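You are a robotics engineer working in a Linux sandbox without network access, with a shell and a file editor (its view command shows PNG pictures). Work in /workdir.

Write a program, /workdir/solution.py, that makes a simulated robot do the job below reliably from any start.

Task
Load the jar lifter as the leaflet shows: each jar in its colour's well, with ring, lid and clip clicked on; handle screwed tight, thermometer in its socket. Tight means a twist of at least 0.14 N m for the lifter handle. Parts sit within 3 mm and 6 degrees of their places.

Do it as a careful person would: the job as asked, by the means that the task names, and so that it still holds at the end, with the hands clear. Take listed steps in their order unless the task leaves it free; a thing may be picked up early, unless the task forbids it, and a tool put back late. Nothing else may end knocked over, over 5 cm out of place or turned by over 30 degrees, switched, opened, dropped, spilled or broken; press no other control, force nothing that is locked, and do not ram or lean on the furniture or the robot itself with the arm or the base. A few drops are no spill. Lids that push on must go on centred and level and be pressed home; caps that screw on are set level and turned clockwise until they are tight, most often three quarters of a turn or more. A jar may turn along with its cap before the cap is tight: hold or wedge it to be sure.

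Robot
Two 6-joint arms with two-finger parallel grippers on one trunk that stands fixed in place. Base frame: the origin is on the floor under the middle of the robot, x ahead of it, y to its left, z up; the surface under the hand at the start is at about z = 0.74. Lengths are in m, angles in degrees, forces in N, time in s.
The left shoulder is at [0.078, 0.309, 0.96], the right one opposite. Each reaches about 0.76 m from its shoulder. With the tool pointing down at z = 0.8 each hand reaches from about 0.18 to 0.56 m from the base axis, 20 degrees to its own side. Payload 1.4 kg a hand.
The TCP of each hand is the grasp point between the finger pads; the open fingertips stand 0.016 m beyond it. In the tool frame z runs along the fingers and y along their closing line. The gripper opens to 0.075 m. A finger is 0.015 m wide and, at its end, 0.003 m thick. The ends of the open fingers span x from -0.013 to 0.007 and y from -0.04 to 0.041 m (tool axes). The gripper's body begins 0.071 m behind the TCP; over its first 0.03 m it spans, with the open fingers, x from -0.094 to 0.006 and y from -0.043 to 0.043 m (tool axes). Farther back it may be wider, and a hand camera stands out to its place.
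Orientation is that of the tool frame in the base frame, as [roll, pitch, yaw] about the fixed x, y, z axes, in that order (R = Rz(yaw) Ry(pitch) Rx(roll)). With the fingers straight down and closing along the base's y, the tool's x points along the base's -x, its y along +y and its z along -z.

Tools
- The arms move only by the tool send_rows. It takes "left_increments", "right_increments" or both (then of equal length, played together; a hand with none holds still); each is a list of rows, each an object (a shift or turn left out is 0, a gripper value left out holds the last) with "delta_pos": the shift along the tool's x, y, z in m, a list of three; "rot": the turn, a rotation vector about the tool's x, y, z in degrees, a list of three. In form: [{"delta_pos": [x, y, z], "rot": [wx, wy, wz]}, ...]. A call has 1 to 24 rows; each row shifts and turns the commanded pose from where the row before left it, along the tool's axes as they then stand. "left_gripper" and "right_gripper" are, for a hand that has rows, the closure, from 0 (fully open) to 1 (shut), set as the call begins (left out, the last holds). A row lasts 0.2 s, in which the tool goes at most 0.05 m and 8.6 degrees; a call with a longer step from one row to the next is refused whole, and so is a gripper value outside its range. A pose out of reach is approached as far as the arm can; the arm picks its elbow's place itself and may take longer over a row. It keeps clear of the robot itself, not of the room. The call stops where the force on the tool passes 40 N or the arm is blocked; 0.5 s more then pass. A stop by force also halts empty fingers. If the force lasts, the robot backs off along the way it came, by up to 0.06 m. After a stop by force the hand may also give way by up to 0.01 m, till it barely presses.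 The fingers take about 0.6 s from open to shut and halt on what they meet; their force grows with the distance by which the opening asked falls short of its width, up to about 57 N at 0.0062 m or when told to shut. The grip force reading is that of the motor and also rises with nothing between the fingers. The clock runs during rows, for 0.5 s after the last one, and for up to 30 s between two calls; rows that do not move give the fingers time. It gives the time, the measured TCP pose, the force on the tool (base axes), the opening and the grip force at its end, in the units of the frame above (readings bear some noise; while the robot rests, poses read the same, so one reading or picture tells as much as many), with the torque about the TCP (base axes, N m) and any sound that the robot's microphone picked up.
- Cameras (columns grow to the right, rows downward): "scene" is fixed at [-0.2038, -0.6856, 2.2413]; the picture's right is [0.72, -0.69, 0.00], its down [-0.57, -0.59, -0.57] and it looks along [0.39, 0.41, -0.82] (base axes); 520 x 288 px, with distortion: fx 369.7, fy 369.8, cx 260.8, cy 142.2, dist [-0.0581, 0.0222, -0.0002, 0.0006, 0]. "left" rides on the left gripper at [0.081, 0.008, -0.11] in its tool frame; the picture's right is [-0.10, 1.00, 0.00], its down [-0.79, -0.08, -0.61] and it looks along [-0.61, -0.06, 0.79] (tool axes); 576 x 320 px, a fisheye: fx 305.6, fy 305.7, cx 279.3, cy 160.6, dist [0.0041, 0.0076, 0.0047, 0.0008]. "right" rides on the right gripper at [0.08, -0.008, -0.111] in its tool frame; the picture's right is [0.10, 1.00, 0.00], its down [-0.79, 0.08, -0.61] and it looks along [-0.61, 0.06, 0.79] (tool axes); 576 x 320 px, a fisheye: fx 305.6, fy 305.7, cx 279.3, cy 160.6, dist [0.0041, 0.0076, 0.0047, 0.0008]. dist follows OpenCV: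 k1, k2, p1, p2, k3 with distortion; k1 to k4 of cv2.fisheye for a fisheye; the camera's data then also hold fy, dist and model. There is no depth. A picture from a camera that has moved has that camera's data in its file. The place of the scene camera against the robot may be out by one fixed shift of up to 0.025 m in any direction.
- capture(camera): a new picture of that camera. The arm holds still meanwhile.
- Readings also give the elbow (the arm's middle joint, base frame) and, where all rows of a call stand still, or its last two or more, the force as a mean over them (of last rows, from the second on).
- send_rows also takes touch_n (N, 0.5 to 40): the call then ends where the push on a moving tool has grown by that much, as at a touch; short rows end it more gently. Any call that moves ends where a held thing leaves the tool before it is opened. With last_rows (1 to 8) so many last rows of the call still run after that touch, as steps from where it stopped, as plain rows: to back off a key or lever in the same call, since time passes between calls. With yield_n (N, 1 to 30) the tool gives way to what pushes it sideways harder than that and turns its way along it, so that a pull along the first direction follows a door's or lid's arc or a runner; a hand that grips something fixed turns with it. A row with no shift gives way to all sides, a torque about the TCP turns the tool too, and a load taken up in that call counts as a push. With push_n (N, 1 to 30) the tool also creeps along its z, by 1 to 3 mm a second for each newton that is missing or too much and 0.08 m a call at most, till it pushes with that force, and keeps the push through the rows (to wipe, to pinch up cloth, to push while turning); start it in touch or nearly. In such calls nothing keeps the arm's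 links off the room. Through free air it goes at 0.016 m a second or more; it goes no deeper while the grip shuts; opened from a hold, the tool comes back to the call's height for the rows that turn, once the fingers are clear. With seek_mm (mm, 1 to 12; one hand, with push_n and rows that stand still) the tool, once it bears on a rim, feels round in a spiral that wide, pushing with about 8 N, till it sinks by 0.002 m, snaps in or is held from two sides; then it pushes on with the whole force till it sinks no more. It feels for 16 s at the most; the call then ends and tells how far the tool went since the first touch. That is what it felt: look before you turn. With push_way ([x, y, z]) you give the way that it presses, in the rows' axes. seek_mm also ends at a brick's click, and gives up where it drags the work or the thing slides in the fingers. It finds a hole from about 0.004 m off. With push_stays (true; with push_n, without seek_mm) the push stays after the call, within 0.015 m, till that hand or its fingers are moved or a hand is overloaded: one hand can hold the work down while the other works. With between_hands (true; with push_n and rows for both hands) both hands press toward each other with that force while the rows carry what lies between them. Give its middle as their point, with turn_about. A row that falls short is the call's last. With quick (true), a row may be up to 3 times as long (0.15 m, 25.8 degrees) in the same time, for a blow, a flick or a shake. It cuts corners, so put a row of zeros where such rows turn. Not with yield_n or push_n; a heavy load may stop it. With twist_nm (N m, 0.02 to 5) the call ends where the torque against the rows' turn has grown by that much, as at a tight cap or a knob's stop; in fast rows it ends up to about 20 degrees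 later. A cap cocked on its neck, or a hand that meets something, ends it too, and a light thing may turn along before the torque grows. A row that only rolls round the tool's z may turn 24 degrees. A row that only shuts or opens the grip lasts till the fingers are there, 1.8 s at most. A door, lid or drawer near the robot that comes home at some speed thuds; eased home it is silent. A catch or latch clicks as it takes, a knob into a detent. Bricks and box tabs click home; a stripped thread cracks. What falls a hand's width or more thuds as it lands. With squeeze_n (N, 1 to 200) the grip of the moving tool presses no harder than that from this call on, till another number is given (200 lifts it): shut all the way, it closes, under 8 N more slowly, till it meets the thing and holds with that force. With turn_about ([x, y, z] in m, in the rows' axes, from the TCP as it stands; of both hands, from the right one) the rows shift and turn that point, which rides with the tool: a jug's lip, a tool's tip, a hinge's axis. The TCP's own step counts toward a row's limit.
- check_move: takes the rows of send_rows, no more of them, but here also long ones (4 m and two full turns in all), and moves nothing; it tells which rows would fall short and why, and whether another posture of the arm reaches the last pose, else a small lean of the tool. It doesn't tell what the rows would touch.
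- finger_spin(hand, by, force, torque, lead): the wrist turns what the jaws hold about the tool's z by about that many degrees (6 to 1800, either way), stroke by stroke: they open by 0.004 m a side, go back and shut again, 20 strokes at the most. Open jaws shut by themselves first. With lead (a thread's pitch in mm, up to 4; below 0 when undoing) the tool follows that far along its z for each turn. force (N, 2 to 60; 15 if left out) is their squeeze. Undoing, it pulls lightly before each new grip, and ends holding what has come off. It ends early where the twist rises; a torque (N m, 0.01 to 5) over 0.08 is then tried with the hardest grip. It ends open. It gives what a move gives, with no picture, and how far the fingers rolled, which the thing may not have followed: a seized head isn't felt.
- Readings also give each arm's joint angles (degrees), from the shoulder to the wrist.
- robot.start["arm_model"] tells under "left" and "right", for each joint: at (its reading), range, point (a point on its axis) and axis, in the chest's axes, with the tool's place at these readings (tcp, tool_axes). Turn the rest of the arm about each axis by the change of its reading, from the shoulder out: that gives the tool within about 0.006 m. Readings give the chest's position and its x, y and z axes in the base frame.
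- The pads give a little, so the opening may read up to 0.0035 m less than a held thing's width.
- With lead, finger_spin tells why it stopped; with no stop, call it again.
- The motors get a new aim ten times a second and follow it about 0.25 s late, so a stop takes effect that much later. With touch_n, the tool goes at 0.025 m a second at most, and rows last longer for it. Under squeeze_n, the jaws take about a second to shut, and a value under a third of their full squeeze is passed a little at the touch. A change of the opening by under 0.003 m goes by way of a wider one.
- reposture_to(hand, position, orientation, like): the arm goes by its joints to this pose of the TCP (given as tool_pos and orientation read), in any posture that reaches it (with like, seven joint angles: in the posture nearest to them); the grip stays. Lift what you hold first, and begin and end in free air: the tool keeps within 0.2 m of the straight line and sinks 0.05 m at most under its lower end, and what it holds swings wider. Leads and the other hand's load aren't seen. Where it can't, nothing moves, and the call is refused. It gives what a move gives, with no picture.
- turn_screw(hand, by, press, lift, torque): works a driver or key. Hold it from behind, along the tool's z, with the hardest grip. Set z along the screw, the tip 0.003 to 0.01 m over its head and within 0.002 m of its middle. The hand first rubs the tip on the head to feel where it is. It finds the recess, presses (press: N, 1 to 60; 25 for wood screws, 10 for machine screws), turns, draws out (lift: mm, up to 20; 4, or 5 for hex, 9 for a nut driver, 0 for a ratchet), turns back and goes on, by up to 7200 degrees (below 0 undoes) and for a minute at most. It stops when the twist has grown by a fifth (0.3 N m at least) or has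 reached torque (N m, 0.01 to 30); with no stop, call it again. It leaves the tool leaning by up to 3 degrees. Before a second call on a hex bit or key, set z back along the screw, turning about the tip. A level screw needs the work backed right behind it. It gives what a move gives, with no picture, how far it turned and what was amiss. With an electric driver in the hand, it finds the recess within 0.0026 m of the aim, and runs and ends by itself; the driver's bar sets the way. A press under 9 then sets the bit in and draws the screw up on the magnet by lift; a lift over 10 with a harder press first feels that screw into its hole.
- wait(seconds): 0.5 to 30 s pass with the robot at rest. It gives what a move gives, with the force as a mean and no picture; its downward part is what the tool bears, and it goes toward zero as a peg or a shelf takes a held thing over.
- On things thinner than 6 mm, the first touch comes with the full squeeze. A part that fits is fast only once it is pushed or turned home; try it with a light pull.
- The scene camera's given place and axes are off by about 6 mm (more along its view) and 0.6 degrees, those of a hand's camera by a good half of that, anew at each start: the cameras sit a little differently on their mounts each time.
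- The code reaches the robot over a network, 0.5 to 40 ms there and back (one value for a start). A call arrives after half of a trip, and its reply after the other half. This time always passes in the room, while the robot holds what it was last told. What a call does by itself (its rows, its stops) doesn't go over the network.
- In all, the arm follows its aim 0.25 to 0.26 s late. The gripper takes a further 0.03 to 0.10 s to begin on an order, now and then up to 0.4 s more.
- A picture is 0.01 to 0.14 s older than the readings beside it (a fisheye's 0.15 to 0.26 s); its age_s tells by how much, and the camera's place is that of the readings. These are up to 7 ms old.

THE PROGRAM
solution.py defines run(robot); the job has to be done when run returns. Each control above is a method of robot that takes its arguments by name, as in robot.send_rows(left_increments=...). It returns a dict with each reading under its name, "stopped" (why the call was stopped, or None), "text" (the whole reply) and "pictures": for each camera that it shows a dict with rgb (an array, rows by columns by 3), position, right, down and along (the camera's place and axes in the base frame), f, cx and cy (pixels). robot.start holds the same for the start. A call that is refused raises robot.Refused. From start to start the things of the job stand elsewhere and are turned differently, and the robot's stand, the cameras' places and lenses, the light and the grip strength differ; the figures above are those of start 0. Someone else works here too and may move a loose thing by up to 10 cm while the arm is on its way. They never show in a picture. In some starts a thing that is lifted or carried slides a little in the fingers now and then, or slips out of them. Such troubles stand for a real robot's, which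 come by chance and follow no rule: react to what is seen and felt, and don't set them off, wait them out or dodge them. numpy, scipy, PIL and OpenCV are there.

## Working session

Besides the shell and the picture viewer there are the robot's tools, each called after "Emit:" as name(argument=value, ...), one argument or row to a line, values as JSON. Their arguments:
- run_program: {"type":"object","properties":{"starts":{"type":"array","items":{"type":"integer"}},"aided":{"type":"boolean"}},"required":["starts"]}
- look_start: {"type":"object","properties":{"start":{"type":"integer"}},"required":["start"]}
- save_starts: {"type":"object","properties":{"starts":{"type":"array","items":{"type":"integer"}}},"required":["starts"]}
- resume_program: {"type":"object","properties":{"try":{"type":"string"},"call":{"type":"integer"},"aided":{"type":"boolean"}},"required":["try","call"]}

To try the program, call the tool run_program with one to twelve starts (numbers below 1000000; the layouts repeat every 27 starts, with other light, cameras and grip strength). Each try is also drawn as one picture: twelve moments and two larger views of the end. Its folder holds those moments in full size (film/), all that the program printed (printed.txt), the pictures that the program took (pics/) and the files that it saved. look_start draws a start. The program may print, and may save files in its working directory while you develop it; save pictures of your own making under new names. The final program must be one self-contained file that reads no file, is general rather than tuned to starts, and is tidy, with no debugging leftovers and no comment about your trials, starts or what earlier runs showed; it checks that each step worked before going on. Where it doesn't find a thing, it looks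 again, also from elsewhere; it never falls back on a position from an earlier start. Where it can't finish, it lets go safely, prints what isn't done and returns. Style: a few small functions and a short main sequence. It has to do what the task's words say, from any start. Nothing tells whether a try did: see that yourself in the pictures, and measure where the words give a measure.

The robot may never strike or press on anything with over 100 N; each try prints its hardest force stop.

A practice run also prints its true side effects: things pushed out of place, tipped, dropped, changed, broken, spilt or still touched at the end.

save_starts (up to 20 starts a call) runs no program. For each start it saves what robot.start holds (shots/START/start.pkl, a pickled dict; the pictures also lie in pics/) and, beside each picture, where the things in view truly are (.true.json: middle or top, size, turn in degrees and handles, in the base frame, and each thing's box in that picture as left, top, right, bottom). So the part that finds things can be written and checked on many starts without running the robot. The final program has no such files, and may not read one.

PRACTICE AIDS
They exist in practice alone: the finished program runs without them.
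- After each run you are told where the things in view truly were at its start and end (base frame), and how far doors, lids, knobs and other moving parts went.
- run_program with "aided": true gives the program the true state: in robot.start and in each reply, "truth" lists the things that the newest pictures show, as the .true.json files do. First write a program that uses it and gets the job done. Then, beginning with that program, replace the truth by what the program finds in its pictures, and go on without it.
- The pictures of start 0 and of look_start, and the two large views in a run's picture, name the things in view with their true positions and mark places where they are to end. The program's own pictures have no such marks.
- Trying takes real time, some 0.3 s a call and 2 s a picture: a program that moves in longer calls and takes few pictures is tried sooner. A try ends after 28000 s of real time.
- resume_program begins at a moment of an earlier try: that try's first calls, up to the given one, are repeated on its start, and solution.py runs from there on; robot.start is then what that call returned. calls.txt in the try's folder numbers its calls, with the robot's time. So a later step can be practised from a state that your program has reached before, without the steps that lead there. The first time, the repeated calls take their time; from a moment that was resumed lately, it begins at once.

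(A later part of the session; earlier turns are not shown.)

Emit:
run_program(
  starts=[160,161,167,169,173,175,176,177,178,180,182,185],
  aided=true,
)

```text
start 160: the program ran to its end; ended at 2581 s after 1252 calls; force stops 0; side effects: none; picture: runs/035_start160/film.png
truly, at the start (base frame, m): jar lifter middle [0.465, -0.005, 0.761], turned 93.0 degrees; bottled plum jar middle [0.474, 0.334, 0.781], turned -103.0 degrees; rubber ring middle [0.485, -0.169, 0.762], turned -90.0 degrees; bottling lid middle [0.58, -0.288, 0.747], turned -167.0 degrees; bottled apricot jar middle [0.486, 0.208, 0.781], turned 7.0 degrees; rubber ring middle [0.485, -0.255, 0.762], turned -90.0 degrees; bottling lid middle [0.645, -0.046, 0.747], turned -25.0 degrees; bottled gooseberry jar middle [0.722, 0.253, 0.781], turned -79.0 degrees; rubber ring middle [0.485, -0.341, 0.762], turned -90.0 degrees; bottling lid middle [0.396, -0.32, 0.747], turned -47.0 degrees; bottling thermometer middle [0.77, -0.25, 0.752], turned 3.0 degrees; spring clip middle [0.577, 0.165, 0.759], turned 97.0 degrees; spring clip middle [0.657, 0.141, 0.759], turned 66.0 degrees; spring clip middle [0.561, 0.31, 0.759], turned -50.0 degrees; lifter handle middle [0.563, -0.355, 0.752], turned 25.0 degrees; ring board middle [0.485, -0.255, 0.752], turned -90.0 degrees
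truly, at the end (base frame, m): jar lifter middle [0.348, 0.003, 0.761], turned 87.0 degrees; bottled plum jar middle [0.375, -0.054, 0.793], turned 163.0 degrees; rubber ring middle [0.285, 0.005, 0.826], turned 45.0 degrees; bottling lid middle [0.38, 0.054, 0.835], turned -141.0 degrees; bottled apricot jar middle [0.381, 0.054, 0.793], turned -65.0 degrees; rubber ring middle [0.381, 0.054, 0.826], turned -20.0 degrees; bottling lid middle [0.284, 0.005, 0.835], turned 111.0 degrees; bottled gooseberry jar middle [0.285, 0.006, 0.793], turned -32.0 degrees; rubber ring middle [0.374, -0.054, 0.826], turned -40.0 degrees; bottling lid middle [0.375, -0.054, 0.835], turned -92.0 degrees; bottling thermometer middle [0.426, -0.002, 0.815], turned 81.0 degrees; spring clip middle [0.381, 0.054, 0.839], turned 86.0 degrees; spring clip middle [0.285, 0.006, 0.839], turned -94.0 degrees; spring clip middle [0.375, -0.054, 0.839], turned -93.0 degrees; lifter handle middle [0.348, 0.003, 0.839], turned -147.0 degrees; ring board middle [0.484, -0.255, 0.752], turned -90.0 degrees
Setback: the lid slipped out
Setback: the clip slipped out
Setback: the right arm stopped in row 12 (right hand): the arm was blocked; the commanded pose is now the measured one
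The lifter is loaded.

start 161: the program ran to its end; ended at 1916 s after 964 calls; force stops 0; side effects: none; picture: runs/035_start161/film.png
truly, at the start (base frame, m): jar lifter middle [0.43, 0.116, 0.761], turned -81.0 degrees; bottled plum jar middle [0.622, 0.014, 0.781], turned -174.0 degrees; rubber ring middle [0.435, -0.069, 0.762], turned -90.0 degrees; bottling lid middle [0.616, 0.172, 0.747], turned 48.0 degrees; bottled apricot jar middle [0.533, 0.548, 0.781], turned 42.0 degrees; rubber ring middle [0.435, -0.155, 0.762], turned -90.0 degrees; bottling lid middle [0.29, -0.164, 0.747], turned -153.0 degrees; bottled gooseberry jar middle [0.247, 0.21, 0.781], turned 138.0 degrees; rubber ring middle [0.434, -0.242, 0.762], turned -89.0 degrees; bottling lid middle [0.571, -0.266, 0.747], turned 1.0 degrees; bottling thermometer middle [0.431, -0.221, 0.774], turned 94.0 degrees; spring clip middle [0.389, 0.355, 0.759], turned -43.0 degrees; spring clip middle [0.503, 0.407, 0.759], turned 145.0 degrees; spring clip middle [0.579, 0.288, 0.759], turned -140.0 degrees; lifter handle middle [0.551, -0.146, 0.752], turned -106.0 degrees; ring board middle [0.435, -0.155, 0.752], turned -90.0 degrees
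truly, at the end (base frame, m): jar lifter middle [0.319, 0.048, 0.761], turned -85.0 degrees; bottled plum jar middle [0.284, 0.098, 0.793], turned 143.0 degrees; rubber ring middle [0.382, 0.055, 0.826], turned -97.0 degrees; bottling lid middle [0.284, 0.097, 0.835], turned -1.0 degrees; bottled apricot jar middle [0.293, -0.009, 0.793], turned -180.0 degrees; rubber ring middle [0.293, -0.009, 0.826], turned 110.0 degrees; bottling lid middle [0.293, -0.009, 0.835], turned 169.0 degrees; bottled gooseberry jar middle [0.381, 0.054, 0.793], turned -112.0 degrees; rubber ring middle [0.284, 0.098, 0.826], turned 0.0 degrees; bottling lid middle [0.381, 0.055, 0.835], turned 18.0 degrees; bottling thermometer middle [0.242, 0.042, 0.815], turned 173.0 degrees; spring clip middle [0.381, 0.054, 0.839], turned -84.0 degrees; spring clip middle [0.293, -0.009, 0.839], turned 95.0 degrees; spring clip middle [0.284, 0.098, 0.839], turned 95.0 degrees; lifter handle middle [0.319, 0.048, 0.839], turned -89.0 degrees
The lifter is loaded.

start 167: the program ran to its end; ended at 2714 s after 1371 calls; force stops 0; side effects: none; picture: runs/035_start167/film.png
truly, at the start (base frame, m): jar lifter middle [0.392, 0.064, 0.761], turned -96.0 degrees; bottled plum jar middle [0.633, 0.412, 0.781], turned -59.0 degrees; rubber ring middle [0.489, -0.125, 0.762], turned -88.0 degrees; bottling lid middle [0.603, -0.115, 0.747], turned 164.0 degrees; bottled apricot jar middle [0.611, -0.008, 0.781], turned -71.0 degrees; rubber ring middle [0.493, -0.211, 0.762], turned -88.0 degrees; bottling lid middle [0.57, 0.146, 0.747], turned -59.0 degrees; bottled gooseberry jar middle [0.489, 0.373, 0.781], turned 90.0 degrees; rubber ring middle [0.497,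 -0.297, 0.762], turned -88.0 degrees; bottling lid middle [0.529, -0.398, 0.747], turned 121.0 degrees; bottling thermometer middle [0.381, -0.168, 0.752], turned -27.0 degrees; spring clip middle [0.446, 0.242, 0.759], turned 22.0 degrees; spring clip middle [0.686, 0.149, 0.759], turned 140.0 degrees; spring clip middle [0.539, 0.251, 0.759], turned -114.0 degrees; lifter handle middle [0.777, -0.047, 0.752], turned -122.0 degrees; ring board middle [0.493, -0.211, 0.752], turned -88.0 degrees
truly, at the end (base frame, m): jar lifter middle [0.327, 0.025, 0.761], turned -106.0 degrees; bottled plum jar middle [0.312, 0.086, 0.793], turned -140.0 degrees; rubber ring middle [0.283, -0.018, 0.826], turned -50.0 degrees; bottling lid middle [0.283, -0.018, 0.835], turned -157.0 degrees; bottled apricot jar middle [0.283, -0.018, 0.793], turned -82.0 degrees; rubber ring middle [0.312, 0.087, 0.826], turned -21.0 degrees; bottling lid middle [0.312, 0.087, 0.835], turned -116.0 degrees; bottled gooseberry jar middle [0.387, 0.008, 0.793], turned 14.0 degrees; rubber ring middle [0.387, 0.008, 0.826], turned -92.0 degrees; bottling lid middle [0.388, 0.009, 0.835], turned 117.0 degrees; bottling thermometer middle [0.252, 0.047, 0.815], turned -171.0 degrees; spring clip middle [0.312, 0.086, 0.839], turned 74.0 degrees; spring clip middle [0.283, -0.018, 0.839], turned 74.0 degrees; spring clip middle [0.387, 0.008, 0.839], turned -106.0 degrees; lifter handle middle [0.327, 0.025, 0.839], turned 94.0 degrees
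Setback: the ring doesn't sit right
Setback: the right arm finds no free way
The lifter is loaded.

start 169: the program ran to its end; ended at 1903 s after 966 calls; force stops 0; side effects: none; picture: runs/035_start169/film.png
truly, at the start (base frame, m): jar lifter middle [0.346, 0.025, 0.761], turned -102.0 degrees; bottled plum jar middle [0.628, 0.139, 0.781], turned 142.0 degrees; rubber ring middle [0.383, -0.217, 0.762], turned -94.0 degrees; bottling lid middle [0.523, -0.403, 0.747], turned -167.0 degrees; bottled apricot jar middle [0.337, 0.199, 0.781], turned -91.0 degrees; rubber ring middle [0.377, -0.303, 0.762], turned -94.0 degrees; bottling lid middle [0.525, 0.054, 0.747], turned 135.0 degrees; bottled gooseberry jar middle [0.322, 0.284, 0.781], turned -75.0 degrees; rubber ring middle [0.37, -0.389, 0.762], turned -94.0 degrees; bottling lid middle [0.399, -0.514, 0.747], turned 86.0 degrees; bottling thermometer middle [0.666, -0.169, 0.752], turned -105.0 degrees; spring clip middle [0.369, 0.381, 0.759], turned 176.0 degrees; spring clip middle [0.516, 0.212, 0.759], turned 129.0 degrees; spring clip middle [0.444, 0.335, 0.759], turned -66.0 degrees; lifter handle middle [0.596, -0.428, 0.752], turned -2.0 degrees; ring board middle [0.377, -0.303, 0.752], turned -94.0 degrees
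truly, at the end (base frame, m): jar lifter middle [0.343, 0.025, 0.761], turned -105.0 degrees; bottled plum jar middle [0.328, 0.085, 0.793], turned 91.0 degrees; rubber ring middle [0.404, 0.01, 0.826], turned -79.0 degrees; bottling lid middle [0.329, 0.085, 0.835], turned -57.0 degrees; rubber ring middle [0.328, 0.084, 0.826], turned -2.0 degrees; bottling lid middle [0.302, -0.019, 0.835], turned 41.0 degrees; bottled gooseberry jar middle [0.403, 0.009, 0.793], turned -112.0 degrees; rubber ring middle [0.301, -0.019, 0.826], turned -7.0 degrees; bottling lid middle [0.404, 0.01, 0.835], turned 130.0 degrees; bottling thermometer middle [0.267, 0.044, 0.815], turned 132.0 degrees; spring clip middle [0.328, 0.085, 0.839], turned -105.0 degrees; spring clip middle [0.301, -0.019, 0.839], turned 75.0 degrees; lifter handle middle [0.343, 0.025, 0.839], turned 163.0 degrees; ring board middle [0.374, -0.303, 0.752], turned -94.0 degrees
The lifter is loaded.

start 173: the program ran to its end; ended at 2156 s after 1122 calls; force stops 0; side effects: none; picture: runs/035_start173/film.png
truly, at the start (base frame, m): jar lifter middle [0.463, -0.008, 0.761], turned -90.0 degrees; bottled plum jar middle [0.52, 0.386, 0.781], turned 37.0 degrees; rubber ring middle [0.321, -0.178, 0.762], turned -80.0 degrees; bottling lid middle [0.574, -0.375, 0.747], turned 110.0 degrees; bottled apricot jar middle [0.502, 0.229, 0.781], turned -156.0 degrees; rubber ring middle [0.337, -0.263, 0.762], turned -80.0 degrees; bottling lid middle [0.663, -0.32, 0.747], turned -8.0 degrees; bottled gooseberry jar middle [0.613, 0.186, 0.781], turned -1.0 degrees; rubber ring middle [0.352, -0.347, 0.762], turned -80.0 degrees; bottling lid middle [0.486, -0.436,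 0.747], turned 75.0 degrees; bottling thermometer middle [0.51, -0.226, 0.752], turned -136.0 degrees; spring clip middle [0.668, 0.113, 0.759], turned -41.0 degrees; spring clip middle [0.392, 0.152, 0.759], turned -29.0 degrees; spring clip middle [0.65, 0.298, 0.759], turned 7.0 degrees; lifter handle middle [0.656, -0.003, 0.752], turned 156.0 degrees; ring board middle [0.337, -0.263, 0.752], turned -80.0 degrees
truly, at the end (base frame, m): jar lifter middle [0.326, 0.004, 0.761], turned -92.0 degrees; bottled plum jar middle [0.297, 0.058, 0.793], turned -14.0 degrees; rubber ring middle [0.298, 0.058, 0.826], turned 128.0 degrees; bottling lid middle [0.293, -0.048, 0.835], turned 180.0 degrees; bottled apricot jar middle [0.293, -0.048, 0.793], turned -43.0 degrees; bottling lid middle [0.297, 0.058, 0.835], turned 99.0 degrees; bottled gooseberry jar middle [0.389, 0.003, 0.793], turned 125.0 degrees; rubber ring middle [0.388, 0.002, 0.826], turned -27.0 degrees; bottling lid middle [0.389, 0.002, 0.835], turned 115.0 degrees; bottling thermometer middle [0.247, 0.007, 0.815], turned -102.0 degrees; spring clip middle [0.297, 0.058, 0.839], turned -91.0 degrees; spring clip middle [0.389, 0.003, 0.839], turned 88.0 degrees; spring clip middle [0.293, -0.048, 0.839], turned -91.0 degrees; lifter handle middle [0.326, 0.004, 0.839], turned 102.0 degrees; ring board middle [0.336, -0.263, 0.752], turned -79.0 degrees
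The lifter is loaded.

start 175: the program ran to its end; ended at 2873 s after 1391 calls; force stops 0; side effects: none; picture: runs/035_start175/film.png
truly, at the start (base frame, m): jar lifter middle [0.456, -0.039, 0.761], turned -92.0 degrees; bottled plum jar middle [0.61, 0.195, 0.781], turned 177.0 degrees; rubber ring middle [0.344, -0.225, 0.762], turned -92.0 degrees; bottling lid middle [0.747, -0.317, 0.747], turned -73.0 degrees; bottled apricot jar middle [0.662, 0.097, 0.781], turned -154.0 degrees; rubber ring middle [0.34, -0.311, 0.762], turned -92.0 degrees; bottling lid middle [0.608, -0.028, 0.747], turned -16.0 degrees; bottled gooseberry jar middle [0.294, 0.194, 0.781], turned 169.0 degrees; rubber ring middle [0.337, -0.397, 0.762], turned -92.0 degrees; bottling lid middle [0.576, -0.387, 0.747], turned 162.0 degrees; bottling thermometer middle [0.55, -0.26, 0.752], turned -61.0 degrees; spring clip middle [0.439, 0.156, 0.759], turned -143.0 degrees; spring clip middle [0.521, 0.205, 0.759], turned -109.0 degrees; spring clip middle [0.464, 0.362, 0.759], turned 166.0 degrees; lifter handle middle [0.562, -0.18, 0.752], turned -42.0 degrees; ring board middle [0.34, -0.311, 0.752], turned -92.0 degrees
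truly, at the end (base frame, m): jar lifter middle [0.349, -0.005, 0.761], turned -86.0 degrees; bottled plum jar middle [0.315, 0.046, 0.793], turned 121.0 degrees; rubber ring middle [0.315, 0.045, 0.826], turned 30.0 degrees; bottling lid middle [0.321, -0.062, 0.835], turned -81.0 degrees; bottled apricot jar middle [0.321, -0.061, 0.793], turned -22.0 degrees; bottling lid middle [0.315, 0.045, 0.835], turned -49.0 degrees; bottled gooseberry jar middle [0.412, -0.001, 0.793], turned -77.0 degrees; rubber ring middle [0.413, -0.001, 0.826], turned -99.0 degrees; bottling lid middle [0.412, -0.002, 0.835], turned -165.0 degrees; bottling thermometer middle [0.271, -0.01, 0.815], turned 90.0 degrees; spring clip middle [0.412, -0.001, 0.839], turned -87.0 degrees; spring clip middle [0.321, -0.061, 0.839], turned -86.0 degrees; spring clip middle [0.315, 0.046, 0.839], turned 94.0 degrees; lifter handle middle [0.349, -0.005, 0.839], turned 171.0 degrees; ring board middle [0.34, -0.311, 0.752], turned -92.0 degrees
Setback: the lifter is not where it was
Setback: the clip is not where it was
Setback: the lid won't go into its seat
The lifter is loaded.

start 176: the program ran to its end; ended at 2288 s after 1139 calls; force stops 0; side effects: none; picture: runs/035_start176/film.png
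truly, at the start (base frame, m): jar lifter middle [0.446, 0.011, 0.761], turned -92.0 degrees; bottled plum jar middle [0.595, 0.316, 0.781], turned -178.0 degrees; rubber ring middle [0.435, -0.169, 0.762], turned -90.0 degrees; bottling lid middle [0.719, -0.304, 0.747], turned -32.0 degrees; bottled apricot jar middle [0.303, 0.251, 0.781], turned -95.0 degrees; rubber ring middle [0.435, -0.255, 0.762], turned -90.0 degrees; bottling lid middle [0.275, -0.081, 0.747], turned 61.0 degrees; bottled gooseberry jar middle [0.623, 0.211, 0.781], turned -29.0 degrees; rubber ring middle [0.435, -0.341, 0.762], turned -90.0 degrees; bottling lid middle [0.57, -0.362, 0.747], turned -63.0 degrees; bottling thermometer middle [0.537, -0.169, 0.752], turned 0.0 degrees; spring clip middle [0.676, -0.083, 0.759], turned 33.0 degrees; spring clip middle [0.43, 0.189, 0.759], turned 0.0 degrees; spring clip middle [0.494, 0.436, 0.759], turned -180.0 degrees; lifter handle middle [0.669, 0.008, 0.758], turned -116.0 degrees; ring board middle [0.435, -0.255, 0.752], turned -90.0 degrees
truly, at the end (base frame, m): jar lifter middle [0.366, 0.026, 0.761], turned -91.0 degrees; bottled plum jar middle [0.336, 0.079, 0.793], turned 105.0 degrees; bottling lid middle [0.336, -0.027, 0.835], turned 22.0 degrees; bottled apricot jar middle [0.335, -0.027, 0.793], turned 148.0 degrees; rubber ring middle [0.336, 0.079, 0.826], turned 140.0 degrees; bottling lid middle [0.337, 0.079, 0.835], turned -136.0 degrees; bottled gooseberry jar middle [0.428, 0.025, 0.793], turned 155.0 degrees; bottling lid middle [0.428, 0.025, 0.835], turned -39.0 degrees; bottling thermometer middle [0.288, 0.028, 0.815], turned 149.0 degrees; spring clip middle [0.335, -0.027, 0.839], turned 90.0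 degrees; spring clip middle [0.336, 0.079, 0.839], turned -91.0 degrees; spring clip middle [0.428, 0.025, 0.839], turned 89.0 degrees; lifter handle middle [0.366, 0.026, 0.839], turned 161.0 degrees; ring board middle [0.435, -0.255, 0.752], turned -90.0 degrees
Setback: the ring doesn't sit right
The lifter is loaded.

start 177: the program ran to its end; ended at 3861 s after 1702 calls; force stops 3, the hardest at 40 N; side effects: none; picture: runs/035_start177/film.png
truly, at the start (base frame, m): jar lifter middle [0.46, 0.1, 0.761], turned -90.0 degrees; bottled plum jar middle [0.501, 0.289, 0.781], turned 142.0 degrees; rubber ring middle [0.435, -0.069, 0.762], turned -90.0 degrees; bottling lid middle [0.286, -0.128, 0.747], turned -71.0 degrees; bottled apricot jar middle [0.508, 0.553, 0.781], turned -100.0 degrees; rubber ring middle [0.435, -0.155, 0.762], turned -90.0 degrees; bottling lid middle [0.602, -0.238, 0.747], turned -92.0 degrees; bottled gooseberry jar middle [0.421, 0.421, 0.781], turned 89.0 degrees; rubber ring middle [0.435, -0.241, 0.762], turned -90.0 degrees; bottling lid middle [0.727, -0.124, 0.747], turned 67.0 degrees; bottling thermometer middle [0.651, 0.007, 0.752], turned -138.0 degrees; spring clip middle [0.605, 0.191, 0.759], turned 105.0 degrees; spring clip middle [0.302, 0.262, 0.759], turned 110.0 degrees; spring clip middle [0.556, 0.377, 0.759], turned 80.0 degrees; lifter handle middle [0.551, -0.041, 0.752], turned 119.0 degrees; ring board middle [0.435, -0.155, 0.752], turned -90.0 degrees
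truly, at the end (base frame, m): jar lifter middle [0.322, 0.068, 0.761], turned -87.0 degrees; bottled plum jar middle [0.288, 0.12, 0.793], turned -44.0 degrees; rubber ring middle [0.294, 0.014, 0.826], turned -179.0 degrees; bottling lid middle [0.385, 0.072, 0.835], turned -21.0 degrees; bottled apricot jar middle [0.294, 0.013, 0.793], turned -90.0 degrees; rubber ring middle [0.288, 0.12, 0.826], turned -103.0 degrees; bottling lid middle [0.294, 0.014, 0.835], turned -35.0 degrees; bottled gooseberry jar middle [0.385, 0.071, 0.793], turned -154.0 degrees; rubber ring middle [0.385, 0.071, 0.826], turned -90.0 degrees; bottling lid middle [0.289, 0.12, 0.835], turned 96.0 degrees; bottling thermometer middle [0.244, 0.064, 0.815], turned 84.0 degrees; spring clip middle [0.288, 0.12, 0.839], turned 93.0 degrees; spring clip middle [0.385, 0.071, 0.839], turned 93.0 degrees; spring clip middle [0.294, 0.013, 0.839], turned 93.0 degrees; lifter handle middle [0.322, 0.068, 0.839], turned 180.0 degrees
Setback: the handle slipped out
Setback: the right arm stopped in row 20 (right hand): the held thing left the tool; the commanded pose is now the measured one
Setback: the right arm stopped in row 24 (right hand): the held thing left the tool; the commanded pose is now the measured one
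Setback: the ring is not where it was
Setback: the right arm stopped in row 6 (right hand): the force on the tool passed its limit at 40 N (the readings are from after the stop); the commanded pose is now the measured one
Setback: the right arm stopped in row 24 (right hand): the force on the tool passed its limit at 40 N (the readings are from after the stop); the commanded pose is now the measured one
Setback: the right arm stopped in row 5 (right hand): the force on the tool passed its limit at 40 N (the readings are from after the stop); the commanded pose is now the measured one
Setback: the thermometer slipped out
The lifter is loaded.

start 178: the program ran to its end; ended at 2637 s after 1249 calls; force stops 0; side effects: none; picture: runs/035_start178/film.png
truly, at the start (base frame, m): jar lifter middle [0.475, 0.126, 0.761], turned -112.0 degrees; bottled plum jar middle [0.699, 0.303, 0.781], turned 13.0 degrees; rubber ring middle [0.492, -0.093, 0.762], turned -81.0 degrees; bottling lid middle [0.362, -0.241, 0.747], turned 30.0 degrees; bottled apricot jar middle [0.555, 0.309, 0.781], turned -177.0 degrees; rubber ring middle [0.505, -0.177, 0.762], turned -81.0 degrees; bottling lid middle [0.275, 0.047, 0.747], turned 156.0 degrees; bottled gooseberry jar middle [0.331, 0.33, 0.781], turned 38.0 degrees; rubber ring middle [0.519, -0.262, 0.762], turned -81.0 degrees; bottling lid middle [0.603, -0.285, 0.747], turned -174.0 degrees; bottling thermometer middle [0.528, -0.324, 0.765], turned -4.0 degrees; spring clip middle [0.476, 0.295, 0.759], turned 27.0 degrees; spring clip middle [0.43, 0.377, 0.759], turned -139.0 degrees; spring clip middle [0.553, 0.424, 0.759], turned -78.0 degrees; lifter handle middle [0.667, -0.217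, 0.752], turned 111.0 degrees; ring board middle [0.505, -0.177, 0.752], turned -81.0 degrees
truly, at the end (base frame, m): jar lifter middle [0.347, 0.038, 0.761], turned -84.0 degrees; bottled plum jar middle [0.311, 0.087, 0.793], turned -78.0 degrees; rubber ring middle [0.312, 0.086, 0.826], turned -44.0 degrees; bottling lid middle [0.311, 0.086, 0.835], turned 169.0 degrees; bottled apricot jar middle [0.323, -0.02, 0.793], turned 135.0 degrees; rubber ring middle [0.409, 0.044, 0.826], turned -76.0 degrees; bottling lid middle [0.409, 0.044, 0.835], turned 72.0 degrees; bottled gooseberry jar middle [0.409, 0.044, 0.793], turned 41.0 degrees; rubber ring middle [0.324, -0.02, 0.826], turned -6.0 degrees; bottling lid middle [0.323, -0.02, 0.835], turned -108.0 degrees; bottling thermometer middle [0.269, 0.028, 0.815], turned 113.0 degrees; spring clip middle [0.311, 0.087, 0.839], turned -84.0 degrees; spring clip middle [0.409, 0.044, 0.839], turned -85.0 degrees; spring clip middle [0.323, -0.02, 0.839], turned -84.0 degrees; lifter handle middle [0.347, 0.038, 0.839], turned 8.0 degrees
Setback: the fingers missed the ring
Setback: the ring is not where it was
Setback: the ring is not where it was
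The lifter is loaded.

start 180: the program ran to its end; ended at 2255 s after 1191 calls; force stops 0; side effects: none; picture: runs/035_start180/film.png
truly, at the start (base frame, m): jar lifter middle [0.455, 0.116, 0.761], turned -90.0 degrees; bottled plum jar middle [0.616, 0.191, 0.781], turned -26.0 degrees; rubber ring middle [0.425, -0.041, 0.762], turned -94.0 degrees; bottling lid middle [0.529, -0.164, 0.747], turned 117.0 degrees; bottled apricot jar middle [0.314, 0.383, 0.781], turned 30.0 degrees; rubber ring middle [0.42, -0.127, 0.762], turned -94.0 degrees; bottling lid middle [0.521, -0.294, 0.747], turned 77.0 degrees; bottled gooseberry jar middle [0.484, 0.275, 0.781], turned -90.0 degrees; rubber ring middle [0.415, -0.212, 0.762], turned -94.0 degrees; bottling lid middle [0.734, -0.248, 0.747], turned 94.0 degrees; bottling thermometer middle [0.401, -0.375, 0.752], turned 30.0 degrees; spring clip middle [0.442, 0.36, 0.759], turned 153.0 degrees; spring clip middle [0.618, 0.296, 0.759], turned -56.0 degrees; spring clip middle [0.557, 0.389, 0.759], turned 99.0 degrees; lifter handle middle [0.684, -0.002, 0.752], turned 51.0 degrees; ring board middle [0.42, -0.127, 0.752], turned -94.0 degrees
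truly, at the end (base frame, m): jar lifter middle [0.309, 0.085, 0.761], turned -83.0 degrees; bottled plum jar middle [0.273, 0.135, 0.793], turned -87.0 degrees; rubber ring middle [0.286, 0.027, 0.826], turned 177.0 degrees; bottling lid middle [0.287, 0.027, 0.835], turned 166.0 degrees; bottled apricot jar middle [0.286, 0.028, 0.793], turned 8.0 degrees; rubber ring middle [0.273, 0.135, 0.826], turned -8.0 degrees; bottling lid middle [0.372, 0.093, 0.835], turned 95.0 degrees; bottled gooseberry jar middle [0.371, 0.093, 0.793], turned 59.0 degrees; rubber ring middle [0.372, 0.093, 0.826], turned -88.0 degrees; bottling lid middle [0.274, 0.135, 0.835], turned 159.0 degrees; bottling thermometer middle [0.232, 0.076, 0.815], turned -150.0 degrees; spring clip middle [0.371, 0.093, 0.839], turned 98.0 degrees; spring clip middle [0.273, 0.135, 0.839], turned -82.0 degrees; spring clip middle [0.286, 0.028, 0.839], turned 98.0 degrees; lifter handle middle [0.309, 0.085, 0.839], turned 160.0 degrees
The lifter is loaded.

start 182: the program ran to its end; ended at 2147 s after 1078 calls; force stops 0; side effects: none; picture: runs/035_start182/film.png
truly, at the start (base frame, m): jar lifter middle [0.431, -0.006, 0.761], turned -89.0 degrees; bottled plum jar middle [0.297, 0.145, 0.781], turned -2.0 degrees; rubber ring middle [0.35, -0.194, 0.762], turned -70.0 degrees; bottling lid middle [0.694, -0.331, 0.747], turned 99.0 degrees; bottled apricot jar middle [0.558, 0.215, 0.781], turned 119.0 degrees; rubber ring middle [0.38, -0.275, 0.762], turned -70.0 degrees; bottling lid middle [0.613, 0.043, 0.747], turned 109.0 degrees; bottled gooseberry jar middle [0.394, 0.466, 0.781], turned 179.0 degrees; rubber ring middle [0.41, -0.355, 0.762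], turned -70.0 degrees; bottling lid middle [0.538, -0.203, 0.747], turned 120.0 degrees; bottling thermometer middle [0.689, -0.246, 0.752], turned 124.0 degrees; spring clip middle [0.627, 0.404, 0.759], turned -151.0 degrees; spring clip middle [0.473, 0.406, 0.759], turned -123.0 degrees; spring clip middle [0.347, 0.246, 0.759], turned 139.0 degrees; lifter handle middle [0.672, -0.169, 0.752], turned -180.0 degrees; ring board middle [0.38, -0.275, 0.752], turned -70.0 degrees
truly, at the end (base frame, m): jar lifter middle [0.334, 0.005, 0.761], turned -89.0 degrees; bottled plum jar middle [0.302, 0.057, 0.793], turned 87.0 degrees; rubber ring middle [0.304, -0.048, 0.826], turned 168.0 degrees; bottling lid middle [0.304, -0.048, 0.835], turned 171.0 degrees; bottled apricot jar middle [0.304, -0.048, 0.793], turned 148.0 degrees; rubber ring middle [0.302, 0.057, 0.826], turned 153.0 degrees; bottling lid middle [0.302, 0.056, 0.835], turned 74.0 degrees; bottled gooseberry jar middle [0.396, 0.005, 0.793], turned -82.0 degrees; rubber ring middle [0.397, 0.006, 0.826], turned -14.0 degrees; bottling lid middle [0.397, 0.006, 0.835], turned 133.0 degrees; bottling thermometer middle [0.255, 0.003, 0.815], turned 40.0 degrees; spring clip middle [0.302, 0.057, 0.839], turned 91.0 degrees; spring clip middle [0.304, -0.048, 0.839], turned 91.0 degrees; spring clip middle [0.396, 0.005, 0.839], turned 92.0 degrees; lifter handle middle [0.334, 0.005, 0.839], turned -138.0 degrees; ring board middle [0.379, -0.275, 0.752], turned -70.0 degrees
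The lifter is loaded.

start 185: the program ran to its end; ended at 2394 s after 1214 calls; force stops 0; side effects: none; picture: runs/035_start185/film.png
truly, at the start (base frame, m): jar lifter middle [0.504, 0.099, 0.761], turned -88.0 degrees; bottled plum jar middle [0.604, 0.277, 0.781], turned -151.0 degrees; rubber ring middle [0.485, -0.069, 0.762], turned -90.0 degrees; bottling lid middle [0.569, -0.058, 0.747], turned -94.0 degrees; bottled apricot jar middle [0.731, 0.459, 0.781], turned -3.0 degrees; rubber ring middle [0.485, -0.155, 0.762], turned -90.0 degrees; bottling lid middle [0.447, -0.329, 0.747], turned 94.0 degrees; bottled gooseberry jar middle [0.632, 0.41, 0.781], turned -121.0 degrees; rubber ring middle [0.485, -0.241, 0.762], turned -90.0 degrees; bottling lid middle [0.699, -0.304, 0.747], turned 88.0 degrees; bottling thermometer middle [0.272, -0.099, 0.752], turned 31.0 degrees; spring clip middle [0.496, 0.3, 0.759], turned -115.0 degrees; spring clip middle [0.32, 0.306, 0.759], turned -99.0 degrees; spring clip middle [0.469, 0.48, 0.759], turned 27.0 degrees; lifter handle middle [0.701, 0.141, 0.752], turned -32.0 degrees; ring board middle [0.485, -0.155, 0.752], turned -90.0 degrees
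truly, at the end (base frame, m): jar lifter middle [0.333, 0.039, 0.761], turned -79.0 degrees; bottled plum jar middle [0.292, 0.085, 0.793], turned -173.0 degrees; rubber ring middle [0.291, 0.085, 0.826], turned 43.0 degrees; bottling lid middle [0.312, -0.02, 0.835], turned -47.0 degrees; bottled apricot jar middle [0.312, -0.02, 0.793], turned -178.0 degrees; rubber ring middle [0.313, -0.02, 0.826], turned -76.0 degrees; bottling lid middle [0.394, 0.052, 0.835], turned 123.0 degrees; bottled gooseberry jar middle [0.394, 0.052, 0.793], turned -162.0 degrees; rubber ring middle [0.394, 0.051, 0.826], turned -60.0 degrees; bottling lid middle [0.292, 0.085, 0.835], turned -165.0 degrees; bottling thermometer middle [0.255, 0.023, 0.815], turned -170.0 degrees; spring clip middle [0.394, 0.052, 0.839], turned -79.0 degrees; spring clip middle [0.292, 0.085, 0.839], turned 102.0 degrees; spring clip middle [0.312, -0.02, 0.839], turned -79.0 degrees; lifter handle middle [0.333, 0.039, 0.839], turned -34.0 degrees
Setback: the plum jar is not where it was
The lifter is loaded.
```

```bash
cd /workdir; for s in 160 167 175 176 177 178; do echo == $s; grep -E "SETBACK|> (pick|rake|put_down|uncover|haul)" runs/035_start$s/log.txt | grep -B1 -A1 SETBACK | grep -v '^--' | cut -c1-120; done; for s in 160 161 167 169 173 175 176 177 178 180 182 185; do grep STROKE runs/035_start$s/log.txt | tail -1 | cut -c1-70; done
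```

```text
== 160
[682] > pick lid0 <R w53 lean0 c0.4> 2
[706] SETBACK pick the lid slipped out
[747] > pick lid0 <R w53 lean0 c0.4> 2
[1011] > pick clip2 <L w15 lean0 c0.3> 2
[1026] SETBACK pick the clip slipped out
[1085] > pick clip2 <L w15 lean0 c0.4> 2
[1141] > put_down R 
[1144] SETBACK put_down the right arm stopped in row 12 (right hand): the arm was blocked; the commanded pose is now the
[1150] > put_down R 
== 167
[754] > pick ring0 <R w56 lean10 c0.3> 2
[802] SETBACK insert the ring doesn't sit right
[839] > pick ring0 <L w56 lean-5 c0.3> 2
[1259] > pick thermometer <R w38 lean56 c2.0> 2
[1278] SETBACK insert the right arm finds no free way
== 175
[65] > haul lifter [-108.2 37.9 0.0] ()
[70] SETBACK haul the lifter is not where it was
[104] > haul lifter [-101.7 -23.3 0.0] ()
[838] > put_down R 
[844] SETBACK put_down the clip is not where it was
[850] > put_down R 
[911] > pick lid1 <L w53 lean10 c0.5> 2
[986] SETBACK insert the lid won't go into its seat
[1055] > pick clip0 <L w20 lean10 c0.5> 2
== 176
[559] > pick ring1 <R w56 lean15 c0.3> 2
[611] SETBACK insert the ring doesn't sit right
[644] > pick ring1 <L w56 lean15 c0.5> 2
== 177
[165] > pick handle <R w32 lean49 c1.5> 2
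[186] SETBACK insert the handle slipped out
[225] > pick handle <R w32 lean49 c1.6> 2
[654] > pick ring2 <R w56 lean10 c0.3> 2
[678] SETBACK insert the right arm stopped in row 20 (right hand): the held thing left the tool; the commanded pose is n
[735] > pick ring2 <R w56 lean30 c0.8> 0
[762] > pick ring2 <R w56 lean10 c1.7> 2
[780] SETBACK insert the right arm stopped in row 24 (right hand): the held thing left the tool; the commanded pose is n
[832] > pick ring2 <R w56 lean10 c1.7> 2
[835] SETBACK pick the ring is not where it was
[889] > pick ring2 <R w56 lean10 c1.7> 2
[1038] > pick lid2 <R w53 lean45 c4.6> 0
[1046] SETBACK pick the right arm stopped in row 6 (right hand): the force on the tool passed its limit at 40 N (the rea
[1083] > uncover lid2
[1083] > rake lid2
[1090] SETBACK rake the right arm stopped in row 24 (right hand): the force on the tool passed its limit at 40 N (the re
[1123] > uncover lid2
[1123] > rake lid2
[1130] SETBACK rake the right arm stopped in row 5 (right hand): the force on the tool passed its limit at 40 N (the rea
[1163] > uncover lid2
[1515] > pick thermometer <R w13 lean7 c1.2> 0
[1533] SETBACK pick the thermometer slipped out
[1592] > pick thermometer <R w13 lean49 c2.0> 0
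== 178
[557] > pick ring0 <R w56 lean10 c0.3> 2
[582] SETBACK pick the fingers missed the ring
[626] > pick ring1 <R w56 lean10 c0.3> 2
[742] > pick ring0 <R w56 lean55 c2.1> 0
[745] SETBACK pick the ring is not where it was
[802] > uncover ring0
[824] > pick ring0 <R w56 lean40 c1.0> 2
[827] SETBACK pick the ring is not where it was
[885] > pick ring0 <R w56 lean-10 c1.7> 2
[368] STROKE 126 22 [10, 37, 21, 22, 31, 7] err[-17.0 -0.7 0.2] at[348
[342] STROKE 126 20 [6, 25, 34, 32, 42, 3] err[-3.0 1.4 0.3] at[322 47
[585] STROKE 126 22 [-6, 38, 34, 25, 35, -6] err[0.0 -0.2 0.3] at[329 
[293] STROKE 126 20 [-7, 37, 21, 25, 35, 1] err[-5.3 -3.1 0.6] at[344 
[378] STROKE 126 20 [-6, 29, 19, 10, 24, -10] err[1.9 -0.2 0.1] at[326
[390] STROKE 126 20 [-1, 34, 27, 17, 14, 5] err[-19.4 0.2 0.1] at[349 
[358] STROKE 126 20 [5, 24, 27, 30, 30, 6] err[-11.9 2.9 0.2] at[366 2
[433] STROKE 126 20 [-2, 20, 32, 17, 12, -3] err[-11.9 0.2 0.4] at[322
[407] STROKE 126 22 [3, 31, 20, 17, 25, 3] err[-10.2 -2.7 0.0] at[348 
[419] STROKE 126 20 [5, 26, 29, 25, 16, 7] err[-2.1 0.1 0.3] at[311 84
[445] STROKE 126 20 [-3, 16, 22, 35, 34, -1] err[-8.1 -2.4 0.6] at[334
[433] STROKE 126 20 [1, 30, 39, 26, 16, -3] err[-10.8 -3.6 0.5] at[336
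```

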